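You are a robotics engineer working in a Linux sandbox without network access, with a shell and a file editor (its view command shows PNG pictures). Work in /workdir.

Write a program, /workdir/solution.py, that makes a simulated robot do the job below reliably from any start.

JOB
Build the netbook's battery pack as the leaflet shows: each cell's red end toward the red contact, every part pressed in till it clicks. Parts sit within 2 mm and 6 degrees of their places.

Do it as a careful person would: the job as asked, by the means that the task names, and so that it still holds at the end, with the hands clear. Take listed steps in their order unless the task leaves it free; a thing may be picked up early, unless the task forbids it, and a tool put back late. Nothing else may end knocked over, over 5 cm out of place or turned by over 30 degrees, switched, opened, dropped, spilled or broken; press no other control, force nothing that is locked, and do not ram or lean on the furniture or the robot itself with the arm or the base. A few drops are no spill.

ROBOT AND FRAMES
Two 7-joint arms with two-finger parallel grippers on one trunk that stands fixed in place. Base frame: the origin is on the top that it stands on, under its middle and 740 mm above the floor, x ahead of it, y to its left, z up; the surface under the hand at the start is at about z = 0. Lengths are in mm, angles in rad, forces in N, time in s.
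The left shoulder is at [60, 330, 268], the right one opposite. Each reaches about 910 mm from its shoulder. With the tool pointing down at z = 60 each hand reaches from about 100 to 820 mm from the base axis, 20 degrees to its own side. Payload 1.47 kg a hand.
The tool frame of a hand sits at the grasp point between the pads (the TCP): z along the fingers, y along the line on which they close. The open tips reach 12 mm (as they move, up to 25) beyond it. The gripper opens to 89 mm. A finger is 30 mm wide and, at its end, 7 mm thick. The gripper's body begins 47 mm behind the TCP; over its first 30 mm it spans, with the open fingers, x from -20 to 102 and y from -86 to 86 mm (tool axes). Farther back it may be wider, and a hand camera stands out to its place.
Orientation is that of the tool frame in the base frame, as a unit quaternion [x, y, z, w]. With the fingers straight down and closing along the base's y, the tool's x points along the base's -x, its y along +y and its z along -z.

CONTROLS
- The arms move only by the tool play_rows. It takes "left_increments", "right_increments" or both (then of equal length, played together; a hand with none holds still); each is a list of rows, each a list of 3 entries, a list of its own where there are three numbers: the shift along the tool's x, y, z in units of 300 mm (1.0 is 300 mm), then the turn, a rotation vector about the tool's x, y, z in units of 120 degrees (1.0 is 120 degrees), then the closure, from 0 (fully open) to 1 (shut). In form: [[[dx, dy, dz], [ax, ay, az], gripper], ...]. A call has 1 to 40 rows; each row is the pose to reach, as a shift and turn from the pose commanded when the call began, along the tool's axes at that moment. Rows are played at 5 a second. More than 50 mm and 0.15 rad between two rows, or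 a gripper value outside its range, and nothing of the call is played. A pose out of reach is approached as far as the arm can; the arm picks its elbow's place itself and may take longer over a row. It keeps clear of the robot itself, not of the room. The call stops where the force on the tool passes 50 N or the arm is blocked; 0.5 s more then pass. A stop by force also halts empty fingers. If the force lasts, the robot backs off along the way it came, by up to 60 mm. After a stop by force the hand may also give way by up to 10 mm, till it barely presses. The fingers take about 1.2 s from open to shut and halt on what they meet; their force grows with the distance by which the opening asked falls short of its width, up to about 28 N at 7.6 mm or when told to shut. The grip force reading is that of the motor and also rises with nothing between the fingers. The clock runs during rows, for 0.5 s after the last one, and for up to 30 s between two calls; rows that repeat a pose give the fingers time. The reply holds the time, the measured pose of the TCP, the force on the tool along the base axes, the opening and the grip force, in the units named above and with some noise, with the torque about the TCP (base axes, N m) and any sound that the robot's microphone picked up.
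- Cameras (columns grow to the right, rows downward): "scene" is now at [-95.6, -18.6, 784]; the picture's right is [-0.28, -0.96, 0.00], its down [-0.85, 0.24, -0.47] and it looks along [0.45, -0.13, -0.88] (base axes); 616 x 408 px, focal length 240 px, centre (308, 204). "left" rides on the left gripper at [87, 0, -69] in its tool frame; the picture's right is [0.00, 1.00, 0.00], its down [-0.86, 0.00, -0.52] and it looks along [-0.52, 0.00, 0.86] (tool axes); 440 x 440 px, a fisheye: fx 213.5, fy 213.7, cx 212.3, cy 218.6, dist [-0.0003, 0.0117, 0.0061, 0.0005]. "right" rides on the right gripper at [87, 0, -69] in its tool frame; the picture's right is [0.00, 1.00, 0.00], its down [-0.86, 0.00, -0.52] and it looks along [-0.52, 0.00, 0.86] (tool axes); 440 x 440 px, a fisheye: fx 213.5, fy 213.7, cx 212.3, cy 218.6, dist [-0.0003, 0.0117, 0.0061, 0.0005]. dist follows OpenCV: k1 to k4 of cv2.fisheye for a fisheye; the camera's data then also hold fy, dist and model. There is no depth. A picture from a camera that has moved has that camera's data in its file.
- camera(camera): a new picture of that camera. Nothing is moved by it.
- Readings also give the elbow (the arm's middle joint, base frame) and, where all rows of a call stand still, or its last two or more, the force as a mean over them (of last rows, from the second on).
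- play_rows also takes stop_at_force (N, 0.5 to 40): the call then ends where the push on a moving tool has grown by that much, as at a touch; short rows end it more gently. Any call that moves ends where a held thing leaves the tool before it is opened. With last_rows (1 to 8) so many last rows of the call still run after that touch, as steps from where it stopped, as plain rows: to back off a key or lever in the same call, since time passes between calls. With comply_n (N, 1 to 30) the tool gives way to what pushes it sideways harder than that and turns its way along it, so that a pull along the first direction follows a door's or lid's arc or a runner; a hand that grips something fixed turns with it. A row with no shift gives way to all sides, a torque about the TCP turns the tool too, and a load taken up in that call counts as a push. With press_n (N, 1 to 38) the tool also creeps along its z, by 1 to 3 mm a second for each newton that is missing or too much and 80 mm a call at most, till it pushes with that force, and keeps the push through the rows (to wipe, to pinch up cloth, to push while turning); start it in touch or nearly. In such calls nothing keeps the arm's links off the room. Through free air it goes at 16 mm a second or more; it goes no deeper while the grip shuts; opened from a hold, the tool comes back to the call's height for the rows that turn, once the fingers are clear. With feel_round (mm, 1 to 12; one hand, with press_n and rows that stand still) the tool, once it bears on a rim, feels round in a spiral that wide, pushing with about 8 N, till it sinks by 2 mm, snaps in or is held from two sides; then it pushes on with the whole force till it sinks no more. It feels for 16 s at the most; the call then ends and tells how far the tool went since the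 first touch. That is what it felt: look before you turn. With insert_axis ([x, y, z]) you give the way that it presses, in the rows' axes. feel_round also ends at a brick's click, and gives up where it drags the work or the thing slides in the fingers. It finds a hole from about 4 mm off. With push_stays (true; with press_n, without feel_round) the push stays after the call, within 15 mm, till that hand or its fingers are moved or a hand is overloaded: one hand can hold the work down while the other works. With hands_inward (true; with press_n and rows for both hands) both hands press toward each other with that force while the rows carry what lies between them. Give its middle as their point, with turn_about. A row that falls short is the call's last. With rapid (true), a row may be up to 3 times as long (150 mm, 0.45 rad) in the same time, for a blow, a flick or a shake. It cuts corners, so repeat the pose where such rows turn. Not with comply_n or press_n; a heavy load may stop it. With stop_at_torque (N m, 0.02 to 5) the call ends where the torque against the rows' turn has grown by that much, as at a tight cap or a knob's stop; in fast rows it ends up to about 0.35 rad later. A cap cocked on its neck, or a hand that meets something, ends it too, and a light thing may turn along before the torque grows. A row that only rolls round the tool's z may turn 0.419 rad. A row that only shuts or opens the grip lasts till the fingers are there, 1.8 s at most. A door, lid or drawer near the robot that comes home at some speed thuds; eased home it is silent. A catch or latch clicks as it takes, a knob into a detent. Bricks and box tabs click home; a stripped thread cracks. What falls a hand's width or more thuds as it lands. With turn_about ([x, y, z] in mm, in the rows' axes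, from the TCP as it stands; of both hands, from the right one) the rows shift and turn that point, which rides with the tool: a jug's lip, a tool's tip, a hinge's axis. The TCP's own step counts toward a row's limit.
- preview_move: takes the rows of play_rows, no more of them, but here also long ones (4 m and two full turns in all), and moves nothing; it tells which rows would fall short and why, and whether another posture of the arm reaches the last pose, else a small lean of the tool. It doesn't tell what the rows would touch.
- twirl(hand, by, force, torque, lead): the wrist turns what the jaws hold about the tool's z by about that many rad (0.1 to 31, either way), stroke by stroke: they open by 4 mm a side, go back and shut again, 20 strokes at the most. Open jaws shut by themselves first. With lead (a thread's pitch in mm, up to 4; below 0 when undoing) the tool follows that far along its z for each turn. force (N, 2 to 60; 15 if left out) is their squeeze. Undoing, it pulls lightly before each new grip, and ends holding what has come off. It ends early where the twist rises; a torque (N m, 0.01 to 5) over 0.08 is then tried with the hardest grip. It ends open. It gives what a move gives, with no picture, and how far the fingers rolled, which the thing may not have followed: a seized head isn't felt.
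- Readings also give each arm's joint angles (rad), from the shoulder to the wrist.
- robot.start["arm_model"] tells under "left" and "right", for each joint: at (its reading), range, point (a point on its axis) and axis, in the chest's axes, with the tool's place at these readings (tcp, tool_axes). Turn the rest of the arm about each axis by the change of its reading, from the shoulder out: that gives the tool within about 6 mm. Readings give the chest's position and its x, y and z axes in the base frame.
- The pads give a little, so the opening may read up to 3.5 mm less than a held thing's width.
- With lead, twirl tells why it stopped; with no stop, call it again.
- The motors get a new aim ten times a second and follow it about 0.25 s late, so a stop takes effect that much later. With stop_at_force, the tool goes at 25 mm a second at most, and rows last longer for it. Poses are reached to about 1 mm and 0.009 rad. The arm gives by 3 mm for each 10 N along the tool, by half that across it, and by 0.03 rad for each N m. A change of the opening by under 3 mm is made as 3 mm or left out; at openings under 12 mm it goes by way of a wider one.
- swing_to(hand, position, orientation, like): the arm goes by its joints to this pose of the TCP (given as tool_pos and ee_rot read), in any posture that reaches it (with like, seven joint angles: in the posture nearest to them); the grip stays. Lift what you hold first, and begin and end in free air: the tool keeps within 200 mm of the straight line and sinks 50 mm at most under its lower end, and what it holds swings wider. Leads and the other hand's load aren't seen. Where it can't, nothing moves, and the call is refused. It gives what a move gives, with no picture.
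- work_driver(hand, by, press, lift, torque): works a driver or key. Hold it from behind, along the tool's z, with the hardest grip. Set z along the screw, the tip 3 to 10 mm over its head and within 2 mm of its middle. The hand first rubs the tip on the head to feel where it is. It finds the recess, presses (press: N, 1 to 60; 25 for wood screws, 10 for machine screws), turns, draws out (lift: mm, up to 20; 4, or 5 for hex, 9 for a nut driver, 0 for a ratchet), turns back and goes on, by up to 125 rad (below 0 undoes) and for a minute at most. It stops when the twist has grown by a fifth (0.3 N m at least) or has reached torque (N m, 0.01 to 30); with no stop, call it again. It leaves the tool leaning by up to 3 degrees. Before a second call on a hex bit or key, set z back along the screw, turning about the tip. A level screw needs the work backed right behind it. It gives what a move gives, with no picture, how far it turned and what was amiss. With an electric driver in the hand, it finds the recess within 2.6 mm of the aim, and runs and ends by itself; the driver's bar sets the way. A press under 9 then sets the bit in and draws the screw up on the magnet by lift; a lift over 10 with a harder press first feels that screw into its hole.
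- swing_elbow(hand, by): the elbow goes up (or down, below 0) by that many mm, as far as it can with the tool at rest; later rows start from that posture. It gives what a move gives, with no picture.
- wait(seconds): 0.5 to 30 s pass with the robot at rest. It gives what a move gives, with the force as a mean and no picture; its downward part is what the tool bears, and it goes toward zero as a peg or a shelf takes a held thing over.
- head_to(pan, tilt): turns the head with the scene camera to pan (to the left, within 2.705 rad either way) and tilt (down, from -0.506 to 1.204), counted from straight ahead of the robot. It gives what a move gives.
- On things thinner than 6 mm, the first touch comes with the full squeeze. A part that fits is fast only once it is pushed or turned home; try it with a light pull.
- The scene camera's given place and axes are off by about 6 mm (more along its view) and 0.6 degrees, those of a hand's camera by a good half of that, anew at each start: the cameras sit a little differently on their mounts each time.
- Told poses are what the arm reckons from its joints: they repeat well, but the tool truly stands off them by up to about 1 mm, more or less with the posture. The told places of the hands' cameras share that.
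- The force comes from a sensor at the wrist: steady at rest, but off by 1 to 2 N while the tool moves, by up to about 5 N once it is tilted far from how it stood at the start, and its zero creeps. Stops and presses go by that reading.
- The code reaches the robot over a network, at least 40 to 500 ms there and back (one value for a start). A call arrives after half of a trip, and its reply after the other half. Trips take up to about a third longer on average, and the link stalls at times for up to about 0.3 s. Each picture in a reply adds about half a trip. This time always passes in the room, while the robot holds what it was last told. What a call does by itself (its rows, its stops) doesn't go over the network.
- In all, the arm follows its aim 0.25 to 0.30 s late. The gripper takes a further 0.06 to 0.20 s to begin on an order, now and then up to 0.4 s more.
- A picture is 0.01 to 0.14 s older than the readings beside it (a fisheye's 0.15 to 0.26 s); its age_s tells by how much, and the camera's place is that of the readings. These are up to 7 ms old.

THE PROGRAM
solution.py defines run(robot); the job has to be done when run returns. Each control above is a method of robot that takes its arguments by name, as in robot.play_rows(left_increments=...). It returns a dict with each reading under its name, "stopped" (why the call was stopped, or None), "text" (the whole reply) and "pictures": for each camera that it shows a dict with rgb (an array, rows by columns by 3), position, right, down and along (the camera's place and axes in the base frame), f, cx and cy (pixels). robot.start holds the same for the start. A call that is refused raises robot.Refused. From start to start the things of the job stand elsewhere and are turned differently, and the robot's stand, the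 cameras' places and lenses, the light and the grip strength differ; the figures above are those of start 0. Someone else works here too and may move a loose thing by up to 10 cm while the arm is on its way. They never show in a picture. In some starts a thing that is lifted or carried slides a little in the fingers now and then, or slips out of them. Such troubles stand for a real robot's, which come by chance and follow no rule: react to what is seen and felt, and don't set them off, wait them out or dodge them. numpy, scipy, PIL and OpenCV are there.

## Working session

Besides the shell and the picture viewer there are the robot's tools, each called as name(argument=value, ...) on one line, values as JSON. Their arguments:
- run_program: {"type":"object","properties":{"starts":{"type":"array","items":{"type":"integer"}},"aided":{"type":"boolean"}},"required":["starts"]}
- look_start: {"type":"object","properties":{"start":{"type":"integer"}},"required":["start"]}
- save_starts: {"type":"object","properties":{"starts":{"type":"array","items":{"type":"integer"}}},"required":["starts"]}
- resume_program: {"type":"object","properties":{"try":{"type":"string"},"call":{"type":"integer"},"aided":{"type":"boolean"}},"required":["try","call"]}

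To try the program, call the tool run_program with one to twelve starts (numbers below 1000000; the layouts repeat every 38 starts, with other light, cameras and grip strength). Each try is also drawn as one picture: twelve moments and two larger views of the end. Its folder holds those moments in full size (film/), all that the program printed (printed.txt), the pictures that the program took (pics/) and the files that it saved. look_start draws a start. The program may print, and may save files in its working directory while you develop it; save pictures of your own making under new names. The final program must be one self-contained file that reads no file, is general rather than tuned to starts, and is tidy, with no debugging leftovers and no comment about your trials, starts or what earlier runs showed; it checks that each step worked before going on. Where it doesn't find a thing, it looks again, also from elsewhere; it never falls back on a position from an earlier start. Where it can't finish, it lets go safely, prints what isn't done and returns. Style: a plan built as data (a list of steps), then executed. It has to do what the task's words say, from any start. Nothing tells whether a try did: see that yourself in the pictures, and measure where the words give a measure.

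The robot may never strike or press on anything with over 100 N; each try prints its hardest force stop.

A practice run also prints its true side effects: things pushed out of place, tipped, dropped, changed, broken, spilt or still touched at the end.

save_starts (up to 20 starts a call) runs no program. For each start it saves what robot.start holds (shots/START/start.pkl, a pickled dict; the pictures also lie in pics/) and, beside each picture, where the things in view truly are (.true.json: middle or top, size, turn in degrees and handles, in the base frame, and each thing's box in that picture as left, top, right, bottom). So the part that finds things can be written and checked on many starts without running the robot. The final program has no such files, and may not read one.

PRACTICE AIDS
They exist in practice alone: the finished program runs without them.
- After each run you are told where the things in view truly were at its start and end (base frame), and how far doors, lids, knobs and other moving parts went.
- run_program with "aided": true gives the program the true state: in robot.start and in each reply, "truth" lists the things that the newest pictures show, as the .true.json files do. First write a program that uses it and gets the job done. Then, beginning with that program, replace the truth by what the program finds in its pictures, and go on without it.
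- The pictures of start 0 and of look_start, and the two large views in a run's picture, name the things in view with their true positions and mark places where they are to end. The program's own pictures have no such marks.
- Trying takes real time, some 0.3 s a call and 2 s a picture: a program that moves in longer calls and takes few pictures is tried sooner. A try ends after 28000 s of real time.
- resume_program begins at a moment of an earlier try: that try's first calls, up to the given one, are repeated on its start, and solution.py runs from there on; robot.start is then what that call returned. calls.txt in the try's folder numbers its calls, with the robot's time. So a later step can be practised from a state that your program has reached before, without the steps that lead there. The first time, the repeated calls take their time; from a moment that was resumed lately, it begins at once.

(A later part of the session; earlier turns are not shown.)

```bash
cd /workdir && ls && wc -l src/* && cat src/10_geometry.py src/20_things.py
```

```text
__pycache__
build.sh
c1.py
c10.py
c11.py
c12.py
c13.py
c2.py
c3.py
c4.py
c5.py
c6.py
c7.py
c8.py
c9.py
cal0.pkl
cal1.pkl
calib0.py
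calib1.py
data.py
dev.py
devrun.py
ed.py
fake.py
fit0.py
g1.py
lib0.py
mos.py
o1.py
o2.py
o3.py
o4.py
o5.py
off.py
pack.py
pics
runs
shots
show0.py
solution.py
src
start0
summ.py
t1.py
t2.py
t3.py
tp.py
vd.py
vis0.py
  121 src/10_geometry.py
  123 src/20_things.py
  288 src/30_vision.py
  149 src/40_arm.py
   93 src/45_grips.py
  176 src/50_rig.py
  261 src/60_skills.py
   76 src/70_plan.py
 1287 total
"""Builds the netbook's battery pack.

Poses are 4x4 matrices in the robot's base frame, in mm. A box is the matrix that maps the cube
[-1, 1]^3 onto it, so that it can be carried along by a pose like any other frame.
"""
import itertools
from contextlib import suppress
from dataclasses import dataclass
from functools import cache

import cv2
import numpy as np
from numpy import radians
from numpy.linalg import inv, norm
from scipy.spatial import ConvexHull
from scipy.spatial.transform import Rotation

X, Y, Z = np.eye(3)


class Setback(Exception):
    """Something did not go as planned; the step may be tried again."""


class Refusal(Setback):
    """The robot has refused a call."""


# ---------------------------------------------------------------------------------- geometry

def pose(shift=(0, 0, 0), turn=(0, 0, 0)):
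    """Poses from shifts and rotation vectors."""
    shift, turn = np.broadcast_arrays(np.asarray(shift, float), np.asarray(turn, float))
    out = np.tile(np.eye(4), shift.shape[:-1] + (1, 1))
    out[..., :3, :3] = Rotation.from_rotvec(turn.reshape(-1, 3).copy()).as_matrix().reshape(shift.shape + (3,))
    out[..., :3, 3] = shift
    return out


def spin(axis, degrees):
    return pose(turn=np.multiply.outer(radians(degrees), axis))


def frame(x, z, at=(0, 0, 0)):
    """Poses whose z axis lies along z, and whose x axis lies as near to x as it can."""
    x, z, at = np.broadcast_arrays(x, unit(z), at)
    y = unit(np.cross(z, x))
    out = pose(at)
    out[..., :3, :3] = np.stack([np.cross(y, z), y, z], -1)
    return out


def unit(v):
    return v / np.maximum(norm(v, axis=-1, keepdims=True), 1e-9)


def place(T):
    return T[..., :3, 3]


def carry(T, points):
    return points @ T[:3, :3].T + T[:3, 3]


def turn_of(T):
    return Rotation.from_matrix(T[:3, :3]).as_rotvec()


def offset(a, b):
    """The shift and the turn, along the base's axes, that take pose a to pose b."""
    return np.r_[place(b) - place(a), turn_of(b @ inv(a))]


def moved(T, by):
    """Pose T after such a shift and turn."""
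    return pose(place(T) + by[:3], by[3:]) @ pose(-place(T)) @ T


def box(x0, x1, y0, y1, z0, z1):
    out = np.diag([abs(x1 - x0) / 2, abs(y1 - y0) / 2, abs(z1 - z0) / 2, 1])
    out[:3, 3] = (x0 + x1) / 2, (y0 + y1) / 2, (z0 + z1) / 2
    return out


def block(size, at=(0, 0, 0)):
    return pose(at) @ np.diag([*np.divide(size, 2), 1])


def corners(b):
    return carry(b, np.array(list(itertools.product((-1., 1.), repeat=3))))


def clearance(a, b, enough=20.):
    """The least gap between the boxes a (..., n) and b (..., m), counted up to `enough`."""
    size_a, size_b = norm(a[..., :3, :3], axis=-2), norm(b[..., :3, :3], axis=-2)
    axes_a, axes_b = a[..., :3, :3] / size_a[..., None, :], b[..., :3, :3] / size_b[..., None, :]
    apart = place(a)[..., :, None, :] - place(b)[..., None, :, :]
    local = np.einsum('...nmi,...mij->...nmj', apart, axes_b)
    gap = norm(np.maximum(abs(local) - size_b[..., None, :, :], 0), axis=-1) - norm(size_a, axis=-1)[..., None]
    near = np.nonzero(gap < enough)
    ea, eb = (np.broadcast_to(e, gap.shape + (3, 3))[near].swapaxes(1, 2)
              for e in (a[..., :, None, :3, :3], b[..., None, :, :3, :3]))
    ways = unit(np.concatenate([ea, eb, np.cross(ea[:, :, None], eb[:, None]).reshape(-1, 9, 3)], 1))
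    spans = abs(ways @ np.concatenate([ea, eb], 1).swapaxes(1, 2)).sum(-1)
    splits = abs(ways @ apart[near][..., None])[..., 0] - spans
    gap[near] = np.where(spans > 1e-3, splits, -np.inf).max(-1)
    return np.minimum(gap.min((-1, -2)), enough)


def crosses(starts, ends, boxes):
    """Which of the line segments pass through one of the boxes."""
    into = inv(boxes)
    a, b = (np.einsum('mij,...j->...mi', into[:, :3, :3], p) + into[:, :3, 3] for p in (starts, ends))
    way = np.where(abs(b - a) < 1e-9, 1e-9, b - a)
    low, high = (-1 - a) / way, (1 - a) / way
    enter, leave = np.minimum(low, high).max(-1), np.maximum(low, high).min(-1)
    return ((enter < leave) & (leave > 0) & (enter < 1)).any(-1)


def ramp(value, low, high):
    return np.clip((value - low) / (high - low), 0, 1)
# ------------------------------------------------------------------------------------ things

def dots(xs, ys, zs):
    return np.array(list(itertools.product(xs, ys, zs)), float)


def rod(length, radius):
    return np.array([carry(spin(X, a), np.array([s * length / 2, radius, 0])) for a in range(0, 360, 15) for s in (1, -1)])


@dataclass(eq=False)
class Mark:
    """What tells a part from itself turned by `flip`: points that have a colour, unless `screen` hides them."""
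    flip: np.ndarray
    colour: str
    points: np.ndarray
    screen: tuple = ()


@dataclass(eq=False)
class Kind:
    """A kind of part. Its x axis runs along it, y goes through its faces, and z is up once it is seated."""
    name: str
    size: tuple
    depth: float            # how far below its top the finger tips hold it for seating
    turns: np.ndarray       # the turns that leave it as it is
    shape: dict             # its colours, each with the corners of the convex pieces that have it
    blind: tuple = ()       # boxes that hide those pieces from the sides where they have another colour
    mark: Mark = None

    @property
    def box(self):
        return block(self.size)

    @property
    def thin(self):
        return self.size[1] < 10


def contact(colour):
    return Kind(f'{colour} contact', (41, 5, 19), 5, np.array([np.eye(4), *spin(np.eye(3), 180)]),
                {colour: [corners(block((41, 4.2, 19)))]})


BLACK, RED, LINK = contact('black'), contact('red'), contact('yellow')
CIRCUIT = Kind('protection board', (110, 7, 19), 7, spin(Z, [0]),
               {'circuit': [corners(box(-55, 55, 3.4, 3.5, -9.5, 9.5))],
                'lacquer': [corners(box(-55, 55, 0.5, 3.1, -9.5, 9.5))]}, [box(-70, 70, 3.2, 3.3, -25, 25)],
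               Mark(spin(Y, 180), 'white', dots((39, 44, 49), (-2.5, -1.5), (8,)), [box(-55, 55, 0.5, 3.5, -9, 9)]))
CONNECTOR = Kind('blade connector', (34, 7, 19), 7, spin(Z, [0, 180]), {'blue': [corners(block((34, 7, 19)))]}, (),
                 Mark(spin(Y, 180), 'blue', dots(range(-12, 13), (-3.5, 3.5), (-4, -7)), [block((34, 6, 19))]))
CELL = Kind('cell', (65, 18, 18), 12, spin(X, np.arange(0, 360, 15)), {'cell': [rod(65, 9)]},
            [box(s * 32.6, s * 32.7, -15, 15, -15, 15) for s in (1, -1)],
            Mark(spin(Z, 180), 'red', dots((24, 26, 28), (0,), (0,))))
LID = Kind('lid', (232, 58, 14), 10, spin(Z, [0]), {'grey': [corners(box(-116, 116, -29, 29, 6.9, 7))]}, (),
           Mark(spin(Z, 180), 'grey', dots(range(68, 95, 2), (-8, -3, 2, 7), (7,))))


@dataclass(eq=False)
class Thing:
    kind: Kind
    pose: np.ndarray
    seated: bool = False

    @property
    def box(self):
        return self.pose @ self.kind.box


# The fixtures and the furniture, in the frame of the work board: on the table, under the board's middle.
BOARD_TOP = 12.
BOARD = box(-150, 150, -380, 380, 0, BOARD_TOP)
NEST_MIDDLE = pose((-10, 0, 0))
NEST = NEST_MIDDLE @ np.array([box(s * 30, s * 37.7, -45.1, 45.1, 12, 20) for s in (1, -1)]
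                              + [box(-22.1, 22.1, s * 117, s * 124.7, 12, 20) for s in (1, -1)])
HOLDERS = np.array([block((47.4, 12.8, 9), (75, y, 16.5)) for y in (170, 220, 270, 320)]
                   + [block((14.4, 117.4, 8.6), (-15, 245, 16.3)), block((14.4, 41.4, 8.6), (-85, 245, 16.3))])
CRADLES = np.array([block((20.6, 51.4, 8), (x, y, 16)) for x in (85, 10, -65) for y in (-195, -299.5)])
ROOM = np.array([box(-900, 900, -1500, 1500, -100, 0), BOARD,
                 box(380, 500, -1500, 1500, 0, 1500), box(-900, 900, 628, 700, 0, 1500),  # the walls
                 box(-900, 900, -900, -630, 0, 280)])                                  # the next bench
LEAF = spin(Y, 20) @ box(0, 0.1, -210, 210, 0, 282)     # the leaflet's face, from the middle of its foot
LEAFLET = np.array([pose((93, 0, 0)) @ spin(Z, turn) @ pose((-93, 0, 0)) @ spin(Y, 20) @ box(-3, 3, -215, 215, 0, 285)
                    for turn in (0, 180)])
POLE = np.array([box(-100, 80, -35, 35, 0, 125), box(-130, 0, -30, 30, 0, 900)])
SHELL = np.array([box(-29.2, 29.2, -116, 116, 12, 23)]
                 + [box(-25, 25, s * 110.5, s * 113.7, 12, 33.2) for s in (1, -1)])


def tops(boxes):
    """The top faces of upright boxes, as thin convex pieces."""
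    return [corners(b @ box(-1, 1, -1, 1, 0.98, 1)) for b in boxes]


class Bench:
    """What is known of the scene."""

    def __init__(self):
        self.board = self.shell = self.leaflet = None
        self.things = []

    def furniture(self):
        """The table, the work board, and what stands round them."""
        return np.array([*self.board @ ROOM, *self.leaflet @ LEAFLET, *POLE])

    def clutter(self, but=()):
        """Everything that stands on the table or the work board."""
        loose = [t.box for t in self.things if t not in but]
        return np.array([*self.board @ np.concatenate([HOLDERS, CRADLES, NEST]), *self.shell @ SHELL, *loose])

    def boxes(self, but=()):
        return np.concatenate([self.furniture(), self.clutter(but)])

    def ground(self, points):
        """The height of the work board or the table under the points."""
        return BOARD_TOP * (abs(carry(inv(self.board @ BOARD), points)[..., :2]) < 1).all(-1)

    def region(self, middle, reach):
        """The part of the table round a point in which things can lie: (x0, x1, y0, y1)."""
        x, y = middle[:2]
        return max(x - reach, 20), min(x + reach, self.board[0, 3] + 350), y - reach, y + reach
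```

```bash
cd /workdir && cat src/60_skills.py src/70_plan.py
```

```text
# ---------------------------------------------------------------------------- handling parts

UNSEEN = Kind('whatever lies about', (600, 1000, 80), 0, None, {})
HOVER = 28.


class Builder(Rig):
    """What the robot can do with the parts."""

    def find_bench(self):
        """Finds the work board with the head's camera."""
        picture = self.robot.start['pictures']['scene']
        for pan in (0, 0.5, -0.5, None):
            board = find_board(picture)
            if board is not None:
                self.bench.board, self.bench.shell = board, board @ NEST_MIDDLE
                self.bench.leaflet = board @ pose((165, 0, 0)) @ np.diag([1, 1.4, 1, 1])     # it may stand to either side
                return
            if pan is not None:
                self.call('head_to', pan=pan, tilt=1.1)
                picture = self.call('camera', camera='scene')['pictures']['scene']
        raise Setback('the work board is not to be seen')

    def take_stock(self, kinds):
        """Looks over the whole bench for the loose parts, which are of these kinds, and measures the fixtures."""
        bench, shots = self.bench, []
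        seated = [thing for thing in bench.things if thing.seated]
        bench.things = [*seated, Thing(UNSEEN, bench.board)]
        for arm in self.arms[::-1]:
            self.park(arm)
        for arm in self.arms:
            shots += self.survey(arm) + ([] if seated else self.circle(arm))
            self.park(arm)
        if not seated:
            board, sure = calibrate(shots, bench.board)
            if sure < 0.35:
                raise Setback('the shell is not to be seen in its nest')
            bench.board, bench.shell, bench.leaflet = board, board @ NEST_MIDDLE, find_leaflet(shots, board)
        bench.things = seated
        for kind in (LID, CELL, CONNECTOR, LINK, RED, BLACK, CIRCUIT):
            if kind in kinds:
                found = find(kind, shots, bench, bench.region(place(bench.board), 520), bench.things, kinds.count(kind))
                bench.things += [thing for _, thing in found]

    def locate(self, arm, thing):
        """Looks at a loose part from close by and from two sides, following it if it has been moved."""
        bench, kind = self.bench, thing.kind
        for _ in range(3):
            shots, spot = [], place(thing.pose)

            def liking(way):
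                return 12 * abs(way[:, 2] - 0.87) + sum(8 * ramp(way @ unit(place(s.camera) - spot), 0.6, 1) for s in shots)

            for _ in range(2):
                shots.append(self.look(arm, corners(thing.box), liking, bench.boxes([thing]),
                                       (190, 230) if kind is LID else (135, 160, 200)))
            found = find(kind, shots, bench, bench.region(spot, 120), [t for t in bench.things if t is not thing],
                         starts=[(thing.pose, slack) for _, slack in rests(kind, spot, 0, spot + Z, bench)[:kind is LID]])
            if not found or found[0][0] < 0.2:
                break
            thing.pose = found[0][1].pose
            if norm(place(thing.pose) - spot) < 20:
                return shots
        bench.things.remove(thing)
        raise Setback(f'the {kind.name} is no longer where it was')

    def close_on(self, arm, thing, grip, at):
        """Slides the open fingers round the part, which is `at` that pose, and shuts them."""
        target = at @ grip.tool
        arm.settle(target @ pose(-(thing.kind.depth + 8) * Z))
        arm.slide(target, step=5, feel=4)
        short = place(inv(arm.pose) @ target)[2]
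        if short < 2:
            arm.grip(0)
            if abs(arm.width + 1 - grip.width) < 3:
                arm.load, arm.held = thing, inv(arm.pose) @ at
                arm.held[1, 3] = 0
                return
            arm.grip(grip.width + 2 * grip.gap)
        arm.withdraw(35)
        raise Setback(f'the fingers ' + ('missed' if short < 2 else 'met something beside') + f' the {thing.kind.name}')

    def handier(self, thing):
        """The arms in the order of the ease with which they get at a loose part."""
        ways = ways_to_pick(thing, self.bench)
        targets = thing.pose @ np.reshape([way.tool for way in ways], (-1, 4, 4))
        costs = np.array([2 * way.cost for way in ways])

        def effort(arm):
            obstacles = np.concatenate([self.bench.boxes(), self.other(arm).boxes()[:1]])
            return norm(place(thing.pose) - arm.shoulder) / 40 + next(self.openings(arm, targets, costs, 40, obstacles), [99])[0]

        return sorted(self.arms, key=effort)

    def pick(self, thing, failures):
        """Picks a loose part up; gives the arm that holds it."""
        bench, kind = self.bench, thing.kind
        arm = self.handier(thing)[failures // 2 % 2]
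        self.park(self.other(arm))
        shots = self.locate(arm, thing)
        ways = ways_to_pick(thing, bench)
        if not ways:
            raise Setback(f'there is no room for the fingers at the {kind.name}')
        costs = np.array([way.cost for way in ways])
        arm.grip(ways[costs.argmin()].width + 10)
        grip = ways[self.approach(arm, thing.pose @ [way.tool for way in ways], 2 * costs, 40)]
        if abs(arm.asked - grip.width - 2 * grip.gap) > 1:
            arm.grip(grip.width + 2 * grip.gap)
        last, guess = self.shoot(arm), Guess(thing.pose, (0.7,) * 6, kind.shape, kind.blind)
        cover = bench.clutter([thing])
        adjust([guess], [*shots, last], cover, (2, 1, 1), [shot.wobble for shot in shots])
        if support(guess, [last], cover) < 0.5 * support(guess, shots, cover):
            raise Setback(f'the {kind.name} has been moved')
        self.close_on(arm, thing, grip, guess.pose)
        bench.things.remove(thing)
        arm.slide(pose(45 * Z) @ arm.pose, step=8)
        return arm

    def gauge(self, arm, shots, play, bodies=(), lenses=()):
        """Measures how the part sits in the hand; the fingers fix it to within `play` between them."""
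        kind, cover = arm.load.kind, self.bench.clutter()
        closing = abs(arm.held[1, :3]) > 0.7
        slack = np.r_[np.where(closing, play, 4), np.where(closing, 8, 1)] * (1, 1, 1, 0.1 if kind is CELL else 1, 1, 1)
        guess = Guess(arm.pose @ arm.held, slack, kind.shape, kind.blind)
        adjust([guess], shots, cover, (8, 5, 3))
        adjust([guess, *bodies], shots, cover, (2, 1.5, 1, 1), lenses)
        sure = support(guess, shots, cover)
        if sure > 0.2:
            arm.held = inv(arm.pose) @ guess.pose
        return sure

    def present(self, giver):
        """Holds the part out in such a way that the other hand can take it."""
        taker, bench, ours = self.other(giver), self.bench, inv(giver.held)
        theirs = min(takeovers(giver.load.kind, giver.grasp()), key=lambda grip: grip.cost).tool
        level = frame(-Z, -giver.sign * Y) @ inv(frame((ours + theirs)[:3, 2] + 0.3 * Y * ours[1, 2] + 0.01 * Y,
                                                       (ours - theirs)[:3, 2]))
        places = carry(bench.board, dots((-90, -10, 60), (-190, 0, 190), (80, 130, 190)))
        parts = np.array([pose(at) @ spin(Z, yaw) @ level for at in places for yaw in range(-90, 91, 30)])
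        takings = parts[:, None] @ [theirs, theirs @ spin(Z, 180)]
        costs = (place(parts)[:, 2] / 100 + (abs(place(inv(bench.shell) @ parts))[:, :2] < (60, 150)).all(1)
                 + taker.postures(takings.reshape(-1, 4, 4), taker.joints)[1].reshape(len(parts), -1).min(1))
        obstacles = self.obstacles(giver)
        for _, index, joints in self.reachable(giver, parts @ ours, costs, giver.hand(), obstacles, 20):
            around = np.concatenate([bench.boxes(), giver.body(joints, giver.hand())[:6]])
            if (any(self.reachable(taker, takings[index], np.zeros(2), PALM, around, 20))
                    and self.travel(giver, joints, parts[index] @ ours, obstacles)):
                return
        raise Setback('the hands find no place to meet')

    def hand_over(self, giver):
        """Lets the other hand take the part by its upper edge; gives that hand's arm."""
        taker, thing = self.other(giver), giver.load
        self.park(taker)
        self.present(giver)
        self.gauge(giver, [self.shoot(giver)], 0.3)
        ways, part = takeovers(thing.kind, giver.grasp()), giver.pose @ giver.held
        taker.grip(ways[0].width + 2 * ways[0].gap)
        grip = ways[self.approach(taker, part @ [way.tool for way in ways], np.array([2 * way.cost for way in ways]), 30)]
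        self.close_on(taker, thing, grip, part)
        giver.release(5)
        giver.withdraw(40)
        return taker

    def lay_down(self, arm):
        """Puts the part down on a free spot of the work board, and lets go of it."""
        bench, kind, ours = self.bench, arm.load.kind, inv(arm.held)
        self.park(self.other(arm))
        ways = spin(X, [0, 90, 180, 270]) if kind.thin else kind.turns
        rest = ways[(ways @ ours)[:, 2, 2].argmin()]
        height = BOARD_TOP + (9 if kind is CELL else abs(rest[2, :3]) @ kind.size / 2)
        parts = np.array([bench.board @ pose(spot) @ spin(Z, yaw) @ rest for yaw in range(0, 360, 45)
                          for spot in dots(range(-110, 111, 20), range(-340, 341, 20), [height])])
        room = clearance((parts @ kind.box)[:, None], bench.clutter(), 45)
        room = np.minimum(room, 4 * clearance(parts[:, None] @ ours @ gripper(arm.width + 10), bench.boxes()[2:]))
        reach = norm(place(parts)[:, :2] - arm.shoulder[:2], axis=1)
        costs = np.where(room > 5, (45 - room) / 3 + abs(reach - 380) / 15, np.inf)
        part = parts[self.approach(arm, parts @ ours, costs, 45)]
        arm.slide(pose(-2 * Z) @ part @ ours, step=5, feel=3)
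        thing = arm.release(4)
        thing.pose = part
        bench.things.append(thing)
        arm.withdraw(45)

    def can_seat(self, arm, step):
        """Whether the part is held from above and by its faces, and the fingers let it go deep enough."""
        targets, lifts = self.placings(arm, self.bench.shell @ step.seat)
        return targets[0, 2, 2] < -0.94 and abs(targets[0, :3, 1] @ (self.bench.shell @ step.seat)[:3, 1]) > 0.9 and lifts.min() <= step.drop

    def can_pass(self, arm):
        with suppress(Setback):
            return arm.load.kind.thin and takeovers(arm.load.kind, arm.grasp())

    def back_off(self):
        """Lifts the hands that are down among the parts."""
        for arm in self.arms:
            if arm.pose[2, 3] < 75:
                arm.slide(pose(30 * Z) @ arm.pose, step=8, feel=8)

    def placings(self, arm, seat):
        """The tool's poses that put the held part into its seat, and how far above each the fingers are stopped."""
        targets = seat @ arm.load.kind.turns @ inv(arm.held)
        targets = targets[targets[:, 2, 2] < targets[:, 2, 2].min() + 0.01]
        lifts = np.arange(0, HOVER, 0.5)
        fingers = pose(np.outer(lifts, Z))[:, None, None] @ targets[:, None] @ gripper(arm.load.kind.size[1] + 3)[:4]
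        return targets, lifts[(clearance(fingers, self.bench.clutter(), 1) > 0.2).argmax(0)]

    def insert(self, arm, step):
        """Lowers the part into its place in the shell, while the other hand's camera watches; gives the seat's pose."""
        bench, watcher, kind = self.bench, self.other(arm), step.kind
        self.park(watcher)
        seat = bench.shell @ step.seat
        targets, lifts = self.placings(arm, seat)
        self.approach(arm, targets, lifts, HOVER)
        lower = arm.boxes()[5:]
        points = corners(arm.pose @ arm.held @ kind.box)
        side = seat[:3, 1] * (1, 1, 0)
        view = self.look(watcher, points, lambda way: 12 * abs(way[:, 2] - 0.62) + 12 * (0.8 - (
            way @ side if kind is CIRCUIT else abs(way @ side))), np.concatenate([bench.boxes(), arm.boxes()[:-1]]),
                         (200, 240) if kind is LID else (135, 160, 200), pose(-HOVER * Z) @ lower)
        for nudge in ((0, 0), (0, 0), (1, 0), (-1, 0), (0, 1), (0, -1)):
            own = self.shoot(arm)
            shell = Guess(bench.shell, (0.3, 0.3, 0.01, 0.01, 0.01, 0.1), {'grey': tops([*SHELL, *inv(NEST_MIDDLE) @ NEST])})
            self.gauge(arm, [own, view], 0.7, [shell], [own.wobble, view.wobble])
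            part = arm.pose @ arm.held
            turned, sure = orient(kind, part, [own, view], ())
            if turned is not part and sure > 0.2:
                arm.held = inv(arm.pose) @ turned
                raise Setback(f'the {kind.name} has to be turned round')
            seat = shell.pose @ step.seat @ pose((*nudge, 0))
            targets, lifts = self.placings(arm, seat)
            best = (inv(arm.pose) @ targets)[:, 0, 0].argmax()
            target, lift = targets[best], lifts[best]
            arm.settle(pose((HOVER - 6) * Z) @ target)
            arm.settle(pose(step.entry * Z) @ target)
            arm.slide(pose((lift - 0.5) * Z) @ target, step=3, feel=5)
            if place(arm.pose - target)[2] < max(lift, 1) + 2.2:
                thing = arm.release(3)
                thing.pose = seat
                bench.things.append(thing)
                return thing
            arm.slide(pose(HOVER * Z) @ target, step=8)
            view = self.shoot(watcher)
        raise Setback(f'the {kind.name} does not go into its place')

    def press(self, arm, thing, step):
        """Pushes the part down with the shut finger tips till it clicks."""
        spot = carry(thing.pose, np.array([*step.push, thing.kind.size[2] / 2]))
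        target = frame(thing.pose[:3, 0] * np.sign(thing.pose[:3, 0] @ arm.pose[:3, 0]), -Z, spot + tip(0) * Z)
        arm.slide(pose((place(target - arm.pose)[2] + 12) * Z) @ arm.pose, step=5)
        if not self.clicks:
            arm.grip(0)
            arm.settle(pose(7 * Z) @ target)
            free = arm.force[2]
            arm.slide(pose(-1.5 * Z) @ target, step=3, feel=3)
            while not self.clicks and arm.force[2] - free < step.force and place(arm.pose - target)[2] > -3:
                arm.slide(pose((place(arm.pose - target)[2] - 1.5) * Z) @ target)
        arm.withdraw(35)
        thing.seated = self.clicks > 0
        if not thing.seated:
            raise Setback(f'the {thing.kind.name} did not click')
# ---------------------------------------------------------------------------------- the plan

@dataclass(eq=False)
class Step:
    """One part to be fitted."""
    name: str
    kind: Kind
    seat: np.ndarray        # its pose in the shell's frame
    entry: float = 12.      # how far above the seat it still touches nothing
    drop: float = 7.        # how far above the seat it may be let go
    push: tuple = (0, 0)    # where on its top it is pressed
    force: float = 30.      # and how hard at the most


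PLAN = [
    Step('protection board', CIRCUIT, frame(-Y, Z, (-22.4, 25.5, 23.5))),
    Step('blade connector', CONNECTOR, frame(-Y, Z, (-22.4, -73, 23.5))),
    Step('black contact', BLACK, frame(X, Z, (5.75, 107.25, 23.5)), entry=22, push=(0, -5.5)),
    Step('red contact', RED, frame(X, Z, (5.75, -107.25, 23.5)), entry=22, push=(0, 5.5)),
    *(Step(f'{side} link', LINK, frame(X, Z, (5.75, y, 23.5))) for side, y in (('left', 35.75), ('right', -35.75))),
    *(Step(f'{side} {row} cell', CELL, frame(-Y, Z, (x, y, 23)), entry=22, drop=16)
      for row, x in (('back', 15.95), ('front', -4.45)) for side, y in (('left', 71.5), ('middle', 0), ('right', -71.5))),
    Step('lid', LID, frame(-Y, Z, (0, 0, 30)), entry=15, force=40),
]


def advance(builder, steps, failures):
    """Does what comes next for the first of the steps; tells whether its part is then pressed in."""
    step, bench = steps[0], builder.bench
    arm = next((arm for arm in builder.arms if arm.load), None)
    if not arm:
        loose = [thing for thing in bench.things if thing.kind is step.kind and not thing.seated]
        if loose:
            builder.pick(min(loose, key=lambda t: min([way.cost for way in ways_to_pick(t, bench)], default=np.inf)), failures)
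        else:
            builder.take_stock([s.kind for s in steps])
    elif failures < 3 and builder.can_seat(arm, step):
        builder.clicks = 0
        builder.press(arm, builder.insert(arm, step), step)
        return True
    elif failures < 3 and builder.can_pass(arm):
        builder.hand_over(arm)
    else:
        builder.lay_down(arm)
    return False


def carry_out(builder, steps):
    """Does the first of the steps, trying again after setbacks; tells whether it is done."""
    failures = 0
    for _ in range(12):
        try:
            if advance(builder, steps, failures):
                return True
            failures = 0
        except Setback as setback:
            print(f'{steps[0].name}: {setback}')
            failures += 1
            with suppress(Setback):
                builder.back_off()
    return False


def run(robot):
    builder, steps = Builder(robot), list(PLAN)
    builder.find_bench()
    while steps and carry_out(builder, steps):
        print(f'{steps.pop(0).name}: pressed in')
    for arm in builder.arms:
        with suppress(Setback):
            if arm.load:
                builder.lay_down(arm)
        with suppress(Setback):
            builder.park(arm)
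    if steps:
        print('not done:', ', '.join(step.name for step in steps))
```

```bash
cd /workdir && cat src/40_arm.py src/45_grips.py src/50_rig.py
```

```text
# -------------------------------------------------------------------------------------- arms

OPEN = 89.
PAD = 30.
LINKS = np.array([box(-60, 60, -65, 100, -190, 50), box(-48, 48, -50, 115, -48, 200),  # from the shoulder,
                  box(-45, 97, -72, 45, 190, 338), box(-65, 97, -102, 42, 248, 470),    # the arm stretched up
                  box(-65, 15, -88, 42, 460, 678), box(-140, 15, -50, 50, 585, 735)])


def tip(width):
    """How far the finger tips reach beyond the TCP at this opening."""
    return np.sqrt(55 ** 2 - (width / 2 - 9) ** 2) - 29.6


def gripper(width):
    """The gripper as boxes in the tool frame; the first four are the fingers."""
    y, z = width / 2, tip(width)
    side = [(7, 0, 6), (12.5, 6, 48), (32, 38, 62), (54, 54, 92)]
    fingers = [box(-PAD / 2, PAD / 2, s * y, s * (y + out), z - a, z - b) for out, a, b in side for s in (1, -1)]
    return np.array(fingers + [box(-38, 38, -52, 52, -150, -45), box(-58, -33, -20, 20, -123, -85),
                               box(30, 110, -22, 22, -105, -60)])


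PALM = gripper(OPEN)[8:]


class Arm:
    """One arm: its kinematics, its readings and its elementary moves."""

    def __init__(self, side, start, call):
        self.side, self.call, model = side, call, start['arm_model'][side]
        chest = frame(start['chest axes'][0], start['chest axes'][2], start['chest position'])
        self.limits, self.reference = np.array(model['range']), np.array(model['at'])
        self.pivots, self.axes = carry(chest, np.array(model['point'])), unit(model['axis'] @ chest[:3, :3].T)
        self.twists = np.zeros((7, 4, 4))
        self.twists[:, :3, :3] = np.cross(np.eye(3), self.axes[:, None])
        self.twists[:, :3, 3] = np.cross(self.pivots, self.axes)
        self.tool = chest @ frame(model['tool_axes'][0], model['tool_axes'][2], model['tcp'])
        self.shoulder = self.pivots[1]
        self.sign = np.sign(self.shoulder[1])
        self.sense = np.sign(self.axes[0, 2])     # the left arm is the mirror image of the right one
        self.links = inv(self.chain(np.zeros(7))[:6]) @ pose(self.shoulder) @ np.diag([1, self.sense, 1, 1]) @ LINKS
        self.parking = frame(X, -Z, self.shoulder + (270, 0, 160))
        self.load = self.held = None    # the thing in the fingers, and its pose in the tool's frame
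        self.read(start)
        self.mount = Guess(inv(self.pose) @ told_place(start['pictures'][side]), (2.5, 2.5, 6, 0.35, 0.35, 0.35))
        self.asked, self.trail = self.width, []     # the opening last asked for, the postures swung from

    def read(self, reply):
        self.pose = pose(reply[self.side + '_tool_pos'], Rotation.from_quat(reply[self.side + '_ee_rot']).as_rotvec())
        self.joints, self.force, self.torque, self.width = (
            np.array(reply[f'{self.side}_{name}']) for name in ('joint angles', 'ft_force', 'wrist_torque', 'width'))

    def chain(self, joints):
        """How each link has moved from where it is in the arm's model."""
        angle = (joints - self.reference)[..., None, None]
        out = np.eye(4) + np.sin(angle) * self.twists + (1 - np.cos(angle)) * (self.twists @ self.twists)
        for i in range(1, 7):
            out[..., i, :, :] = out[..., i - 1, :, :] @ out[..., i, :, :]
        return out

    def tcp(self, joints):
        return self.chain(joints)[..., 6, :, :] @ self.tool

    def body(self, joints, hand):
        """The boxes of the links, followed by the boxes `hand`, which are given in the tool frame."""
        chain = self.chain(joints)
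        return np.concatenate([chain[..., :6, :, :] @ self.links, chain[..., 6:, :, :] @ self.tool @ hand], -3)

    def solve(self, targets, seeds):
        """Joint angles that reach the targets, with the third joint as in the seeds; NaN where there are none."""
        joints = np.array(np.broadcast_to(seeds, np.broadcast_shapes(targets.shape[:-2] + (7,), seeds.shape)))
        free = [0, 1, 3, 4, 5]
        for _ in range(14):
            chain = self.chain(joints)
            tcp, links = chain[..., 6, :, :] @ self.tool, chain[..., free, :, :]
            axes, pivots = ((links[..., :3, :3] @ v[free, :, None])[..., 0] for v in (self.axes, self.pivots))
            levers = place(tcp)[..., None, :] - pivots - place(links)
            rates = np.concatenate([np.cross(axes, levers) / 300, np.cross(axes, tcp[..., None, :3, 2])], -1)
            miss = np.concatenate([place(targets - tcp) / 300, (targets - tcp)[..., :3, 2]], -1)
            step = np.linalg.solve(rates @ rates.swapaxes(-1, -2) + 1e-3 * np.eye(5), rates @ miss[..., None])[..., 0]
            joints[..., free] += step / np.maximum(1, abs(step).max(-1, keepdims=True) / 0.5)
        left = inv(self.tcp(joints)) @ targets
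        joints[..., 6] += np.arctan2(left[..., 1, 0], left[..., 0, 0]) * np.sign(self.axes[6] @ self.tool[:3, 2])
        joints = (joints + np.pi) % (2 * np.pi) - np.pi
        within = (joints > self.limits[:, 0] + 0.15) & (joints < self.limits[:, 1] - 0.15)
        joints[(norm(miss, axis=-1) > 0.005) | ~within.all(-1)] = np.nan
        return joints

    def postures(self, targets, near):
        """For each target a few postures and how awkward each of them is, coming from the joints `near`."""
        wrist = place(targets) - 240 * targets[:, :3, 2] - self.shoulder
        seeds = np.array([[-third, 0.2, third, 1.7, fifth, 1.3 if abs(fifth) < 2 else -0.8, 0]
                          for third in (0, 0.7, -0.7) for fifth in (0, 1.4, -1.4, 2.5, -2.5)])
        seeds = seeds + np.outer(self.sense * np.arctan2(wrist[:, 1], wrist[:, 0]), np.eye(7)[0])[:, None]
        joints = self.solve(targets[:, None], seeds)
        cost = (joints[..., 2] ** 2 + 0.15 * joints[..., 4] ** 2 + 3 * ramp(abs(joints[..., 5]), 0.5, 0) + (joints[..., 5] < 0)
                + 3 * ramp(abs(joints[..., 6]), 2.4, 3) + 3 * ramp(joints[..., 3], 2.65, 3)
                + 0.3 * abs(joints - near).max(-1))
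        return joints, np.nan_to_num(cost, nan=np.inf)

    def hand(self):
        """The gripper and what it holds, as boxes in the tool frame."""
        own = gripper(self.width)
        return np.concatenate([own, [self.held @ self.load.kind.box]]) if self.load else own

    def boxes(self):
        return self.body(self.joints, self.hand())

    def swing(self, joints, target):
        self.trail.append(self.joints)
        reply = self.call('swing_to', hand=self.side, position=place(target).tolist(), like=joints.tolist(),
                          orientation=Rotation.from_matrix(target[:3, :3]).as_quat().tolist())
        if reply['stopped']:
            raise Setback(f'the {self.side} arm was stopped: {reply["stopped"]}')

    def slide(self, target, step=25., feel=None):
        """Moves in a straight line. With `feel` (N) it ends at a touch; tells whether it got there."""
        by = offset(self.pose, target)
        count = int(np.clip(np.ceil(max(norm(by[:3]) / step, norm(by[3:]) / 0.1)), 1, 40))
        steps = [inv(self.pose) @ moved(self.pose, by * (k + 1) / count) for k in range(count)]
        rows = [[(place(s) / 300).tolist(), (turn_of(s) / radians(120)).tolist(),
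                 float(np.clip(1 - self.asked / OPEN, 0, 1))] for s in steps]
        reply = self.call('play_rows', **{self.side + '_increments': rows}, **({'stop_at_force': feel} if feel else {}))
        return not reply['stopped']

    def settle(self, target):
        """Moves to a pose nearby, and corrects what is left of the way; small moves overshoot, so by halves."""
        self.slide(target, feel=6)
        for _ in range(2):
            left = offset(self.pose, target)
            if norm(left[:2]) > 0.5 or norm(left[3:]) > 0.015:
                self.slide(moved(self.pose, left / 2), feel=6)

    def grip(self, width):
        self.asked = width
        self.slide(self.pose)

    def grasp(self):
        return Grip(inv(self.held), abs(self.held[1, :3]) @ self.load.kind.size, 0)

    def release(self, gap):
        """Opens the fingers by `gap` on each side; gives the thing that they held."""
        thing, width, self.load = self.load, self.grasp().width, None
        self.grip(width + 2 * gap)
        return thing

    def withdraw(self, distance):
        self.slide(self.pose @ pose(-distance * Z), step=12)
# ------------------------------------------------------------------------------------- grips

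@dataclass(eq=False)
class Grip:
    """A way to hold a part."""
    tool: np.ndarray    # the tool's pose in the part's frame
    width: float
    cost: float
    gap: float = 5.     # between each finger and the part, before they close

    def boxes(self):
        """The room that the gripper takes up while it closes, in the part's frame."""
        return self.tool @ np.concatenate([gripper(self.width)[:2], gripper(self.width + 2 * self.gap)])


def grips(kind, closing, approach, depths, shifts, pitches=(0,)):
    """Grips that close along one axis of a part and come in along another, rated by how much of it they cover."""
    size, across = np.array(kind.size), np.cross(closing, approach)
    width, found = abs(closing) @ size, []
    pad = dots(np.arange(0.5 - PAD / 2, PAD / 2), [0], tip(width) - np.arange(0.25, 20, 0.5))
    for depth, shift, pitch, sign in itertools.product(depths, shifts, pitches, (1, -1)):
        tips = across * shift + approach * (depth - abs(approach) @ size / 2 - PAD / 2 * abs(np.sin(radians(pitch))))
        tool = frame(sign * across, approach, tips) @ spin(Y, sign * pitch) @ pose(-tip(width) * Z)
        area = (abs(carry(tool, pad)) < size / 2).all(1).sum() / 2
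        if area > 25:
            found.append(Grip(tool, width, 80 / area + abs(pitch) / 40))
    return found


@cache
def seating_grips(kind):
    """The grips with which a part can be put into the shell: from above, by its faces."""
    reach = {CIRCUIT: 24, LID: 30, CELL: 16}.get(kind, 14)
    upright = grips(kind, Y, -Z, [kind.depth], np.arange(-reach, reach + 1, 2))
    return [Grip(turn @ g.tool, g.width, g.cost + (g.tool[0, 3] / reach) ** 2 * 2) for g in upright for turn in kind.turns]


def takeovers(kind, grip):
    """The seating grips that the other hand can take while this grip holds."""
    options = seating_grips(kind)
    room = clearance(np.array([g.boxes() for g in options]), grip.boxes(), 5)
    if room.max() < 1.5:
        raise Setback(f'the {kind.name} leaves the other hand no room')
    return [Grip(g.tool, g.width, g.cost + (5 - r) / 3) for g, r in zip(options, room) if r >= 1.5]


@cache
def lifting_grips(kind):
    """The grips with which a thin part that lies can be lifted and handed over: by its ends or its edges."""
    length, thickness, _ = kind.size
    found = []
    for side in (Y, -Y)[:1 if kind is CIRCUIT else 2]:
        depths, pitches = thickness - np.array([0.3, 1.3, 2.5]), (0, 15, -15, 30, -30)
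        found += grips(kind, Z, -side, depths, [s * d for s in (1, -1) for d in np.arange(18, length / 2 + 4, 3)], pitches)
        if length < OPEN - 15:
            found += grips(kind, X, -side, depths, np.arange(-15, 16, 3), pitches)
    useful = []
    for grip in found:
        with suppress(Setback):
            useful.append(Grip(grip.tool, grip.width, 1 + grip.cost + min(g.cost for g in takeovers(kind, grip))))
    return useful


@cache
def spare_grips(kind):
    """Grips that are only good for taking a part out of an awkward place and laying it down elsewhere."""
    found, size = [], np.array(kind.size)
    for closing, approach in itertools.product((X, Y, Z), (Y, -Y, Z, -Z) if kind.thin else (-Z,)):
        width, height, breadth = closing @ size, abs(approach) @ size, abs(np.cross(closing, approach)) @ size
        if breadth and width < OPEN - 15:
            shifts = np.linspace(-1, 1, 7) * (min(breadth / 4, 25) if breadth > 20 else 12)
            found += grips(kind, closing, approach, {height - 0.3, 0.7 * height, min(6, height - 0.3)}, shifts, range(-45, 46, 15))
    return [Grip(turn @ g.tool, g.width, 7 + g.cost) for g in found for turn in (kind.turns if kind is CELL else [np.eye(4)])]


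def ways_to_pick(thing, bench):
    """The grips for which there is room where the thing is now, with their costs there."""
    kind, around, ways = thing.kind, bench.boxes([thing]), []
    options = [g for g in seating_grips(kind) + spare_grips(kind) + (lifting_grips(kind) if kind.thin else [])
               if (thing.pose @ g.tool)[2, 2] < -0.7]
    around = around[[clearance(thing.box[None], b[None], 120) < 120 or i < 2 for i, b in enumerate(around)]]
    for gap in (5, 3, 1.5):
        options = [Grip(g.tool, g.width, g.cost, gap) for g in options]
        hands = thing.pose @ np.array([g.boxes() for g in options]).reshape(len(options), -1, 4, 4)
        under, beside = clearance(hands, around[:2], 4), clearance(hands, around[2:], 4)
        flank = np.minimum(beside, clearance(hands @ np.diag([1, 1, 0.5, 1]), around[1:2], 4))
        costs = (5 - gap) / 3 + ramp(flank, 2, 0) + 2 * np.maximum(-beside, 0) + 2 * np.maximum(-under, 0)
        ways += [Grip(g.tool, g.width, g.cost + cost + 2 * (1 + (thing.pose @ g.tool)[2, 2]), gap)
                 for g, cost, fits in zip(options, costs, (beside > -1) & (under > -1)) if fits]
        options = [g for g, cost in zip(options, costs) if cost > (5 - gap) / 3 + 0.6]
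        if not options:
            break
    return ways
# ------------------------------------------------------------------------ moving and looking

class Rig:
    """Both arms and their cameras, moved so that they keep clear of the bench and of each other."""

    def __init__(self, robot):
        self.robot, self.bench, self.clicks = robot, Bench(), 0
        self.barred = []    # the swings that the robot has refused
        self.arms = [Arm(side, robot.start, self.call) for side in ('left', 'right')]

    def call(self, control, **arguments):
        try:
            reply = getattr(self.robot, control)(**arguments)
        except self.robot.Refused as refusal:
            raise Refusal(f'{control} was refused: {refusal}') from None
        self.clicks += sum('snap' in line for line in reply['text'].splitlines() if 'heard' in line)
        if 'left_tool_pos' in reply:
            for arm in self.arms:
                arm.read(reply)
        for arm in self.arms:
            if arm.load and arm.width < 2:
                lost, arm.load = arm.load, None
                lost.pose = pose(place(arm.pose @ arm.held) * (1, 1, 0) + 20 * Z)
                self.bench.things.append(lost)
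                raise Setback(f'the {lost.kind.name} slipped out of the {arm.side} hand')
        return reply

    def other(self, arm):
        return self.arms[arm is self.arms[0]]

    def room(self, arm, joints, hand, obstacles):
        """How much room the arm has in these postures."""
        body = arm.body(joints, hand)
        return np.minimum(clearance(body[..., 1:, :, :], obstacles), clearance(body[..., 5:, :, :], body[..., :2, :, :]))

    def reachable(self, arm, targets, costs, hand, obstacles, margin):
        """Yields (cost, index, joints) for targets at which the arm has room, the cheap ones first."""
        order = np.argsort(costs, kind='stable')
        order = order[np.isfinite(costs[order])]
        for start in range(0, len(order), 200):
            some = order[start:start + 200]
            some = some[clearance(targets[some, None] @ hand, obstacles, margin) >= margin]
            if len(some):
                joints, awkward = arm.postures(targets[some], arm.joints)
                total = awkward + costs[some, None]
                for _ in range(40):
                    i, j = np.unravel_index(total.argmin(), total.shape)
                    if np.isinf(total[i, j]):
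                        break
                    if self.room(arm, joints[i, j], hand, obstacles) >= margin:
                        yield total[i, j], some[i], joints[i, j]
                        total[i] = np.inf
                    total[i, abs(joints[i] - joints[i, j]).max(-1) < 0.05] = np.inf

    def passable(self, arm, start, end, obstacles):
        """Whether one swing leads from a posture to another; it may leave and enter tight places."""
        span = abs(end - start).max()
        share = np.linspace(0, 1, 3 + int(span / 0.03))
        path = start + np.outer(share, end - start)
        line = place(arm.tcp(path))
        if (any(abs(np.r_[start, end] - swing).max() < 0.25 for swing in self.barred)
                or norm(line - line[0] - np.outer(share, line[-1] - line[0]), axis=1).max() > 170
                or line[:, 2].min() < line[[0, -1], 2].min() - 40):
            return False
        room = self.room(arm, path, arm.hand(), obstacles)
        needed = np.minimum(room[0] + 20 * span * share, room[-1] + 20 * span * (1 - share)) - 1.5
        return (room >= np.minimum(needed, 12)).all()

    def route(self, arm, goal, obstacles):
        """Postures that lead to the goal with the fewest swings, or None."""
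        ends = np.array([arm.joints, goal])
        stops = [s for lift in ((0, 0, 70), (-40, 0, 150), (0, 0, 280))
                 for s in arm.solve(pose(lift) @ arm.tcp(ends), ends)]
        stops.append(arm.solve(arm.parking, np.array([0, 0.2, 0, 1.7, 0, 1.3, 0])))
        stops += [start + lift for start in (arm.joints, ends.mean(0), goal)
                  for lift in ((0, -0.3, 0, -0.1, 0, 0, 0), (0, -0.6, 0, -0.5, 0, 0, 0))] + arm.trail[:-7:-1]
        stops = [s for s in stops if not np.isnan(s).any() and self.room(arm, s, arm.hand(), obstacles) > 8]
        routes = [[arm.joints]]
        for route in routes:
            if self.passable(arm, route[-1], goal, obstacles):
                return route[1:] + [goal]
            ways = [self.passable(arm, route[-1], stop, obstacles) for stop in stops]
            routes += [route + [stop] for stop, way in zip(stops, ways) if way]
            stops = [stop for stop, way in zip(stops, ways) if not way]
        return None

    def travel(self, arm, joints, target, obstacles):
        """Swings to a posture, if there is a way that the robot accepts."""
        for _ in range(4):
            route = self.route(arm, joints, obstacles)
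            if not route:
                break
            with suppress(Refusal):
                for stop in route:
                    self.barred.append(np.r_[arm.joints, stop])
                    arm.swing(stop, target if stop is joints else arm.tcp(stop))
                    self.barred.pop()
                return True
        return False

    def obstacles(self, arm):
        return np.concatenate([self.bench.boxes(), self.other(arm).boxes()])

    def go(self, arm, targets, costs, reserved=()):
        """Takes the arm to the best of the targets to which there is a way."""
        obstacles = np.array([*self.obstacles(arm), *reserved])
        options = itertools.islice(self.reachable(arm, targets, costs, arm.hand(), obstacles, 15), 15)
        return any(self.travel(arm, joints, targets[index], obstacles) for _, index, joints in options)

    def openings(self, arm, targets, costs, back, obstacles):
        """Yields (cost, index, joints) for postures `back` mm before targets that the arm can then slide to."""
        for cost, index, joints in self.reachable(arm, targets, costs, PALM, obstacles, 4):
            joints = arm.solve(targets[index] @ pose(-back * Z), joints)
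            if not np.isnan(joints).any() and self.room(arm, joints, PALM, obstacles) > 4:
                yield cost, index, joints

    def approach(self, arm, targets, costs, back):
        """Takes the arm to `back` mm before the best of the targets; gives that target's index."""
        obstacles = self.obstacles(arm)
        for _, index, joints in itertools.islice(self.openings(arm, targets, costs, back, obstacles), 60):
            if (self.room(arm, joints, arm.hand(), obstacles) > 2
                    and self.travel(arm, joints, targets[index] @ pose(-back * Z), obstacles)):
                return index
        raise Setback(f'the {arm.side} hand cannot get there')

    def park(self, arm):
        if norm(place(arm.pose - arm.parking)) > 5:
            turns = np.arange(-90, 91, 45)
            if not self.go(arm, arm.parking @ spin(Z, turns), abs(turns) / 200):
                raise Setback(f'the {arm.side} arm cannot make way')

    def shoot(self, arm):
        self.call('wait', seconds=0.5)
        picture = self.call('camera', camera=arm.side)['pictures'][arm.side]
        cover = np.concatenate([arm.pose @ gripper(arm.width)[:-1], self.other(arm).body(
            self.other(arm).joints, gripper(self.other(arm).width))])
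        return Shot(picture, arm.pose, arm.mount, cover)

    def look(self, arm, points, liking, cover, distances, reserved=()):
        """Takes a picture of the points from where `liking` (a cost for each direction to the camera) is best."""
        leans = [(0, 0)] + list(itertools.product((28, 55), range(0, 360, 45)))
        turns = np.array([spin(Z, way) @ spin(Y, lean) @ spin(Z, yaw - way) @ frame(X, -Z)
                          for lean, way in leans for yaw in range(0, 360, 30)])
        rays = unit(np.array([(x, y, 1) for x in (-0.45, 0, 0.45) for y in (0, -0.3, -0.65)]))
        turn, ray, distance = (np.array(v) for v in zip(*itertools.product(turns, rays, distances)))
        back = -((turn @ arm.mount.pose)[:, :3, :3] @ ray[..., None])[..., 0]
        eyes = points.mean(0) + back * distance[:, None]
        targets = pose(eyes - place(turn @ arm.mount.pose)) @ turn
        turning = np.arccos(np.clip((np.einsum('nij,ij->n', turn[:, :3, :3], arm.pose[:3, :3]) - 1) / 2, -1, 1))
        costs = liking(back) + 2 * (1 + turn[:, 2, 2]) + 3 * (1 - ray[:, 2]) + distance / 60 + 0.3 * turning
        sight = unit((points - eyes[:, None]) @ (turn @ arm.mount.pose)[:, :3, :3])
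        costs += 12 * (crosses(points, eyes[:, None], cover) | (sight[..., 2] < 0.55) | (sight[..., 1] > 0.15)).mean(-1)
        if not self.go(arm, targets, costs, reserved):
            raise Setback(f'the {arm.side} hand finds no place to look from')
        return self.shoot(arm)

    def survey(self, arm):
        """Pictures of the arm's half of the bench, from above."""
        shots = []
        for x, y in ((70, 340), (-150, 340), (-150, 110), (70, 110)):
            patch = dots((x - 100, x, x + 100), arm.sign * y + np.array([-120, 0, 120]), [BOARD_TOP])
            with suppress(Setback):
                shots.append(self.look(arm, carry(self.bench.board, patch), lambda way: 20 * (1 - way[:, 2]),
                                       self.bench.furniture(), (240, 290)))
        return shots

    def circle(self, arm):
        """Pictures of the shell, with the hand turned about its own axis from one to the next."""
        if not self.go(arm, self.bench.shell @ frame(X, -Z, (0, 0, 130))[None], np.zeros(1)):
            raise Setback(f'the {arm.side} hand does not reach the shell')
        shots, start, joints = [], arm.pose, arm.joints
        for wrist in (-2.1, 0, 2.1):
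            turned = np.r_[joints[:6], wrist]
            if self.travel(arm, turned, start @ inv(arm.tcp(joints)) @ arm.tcp(turned), self.obstacles(arm)):
                shots.append(self.shoot(arm))
        return shots
```

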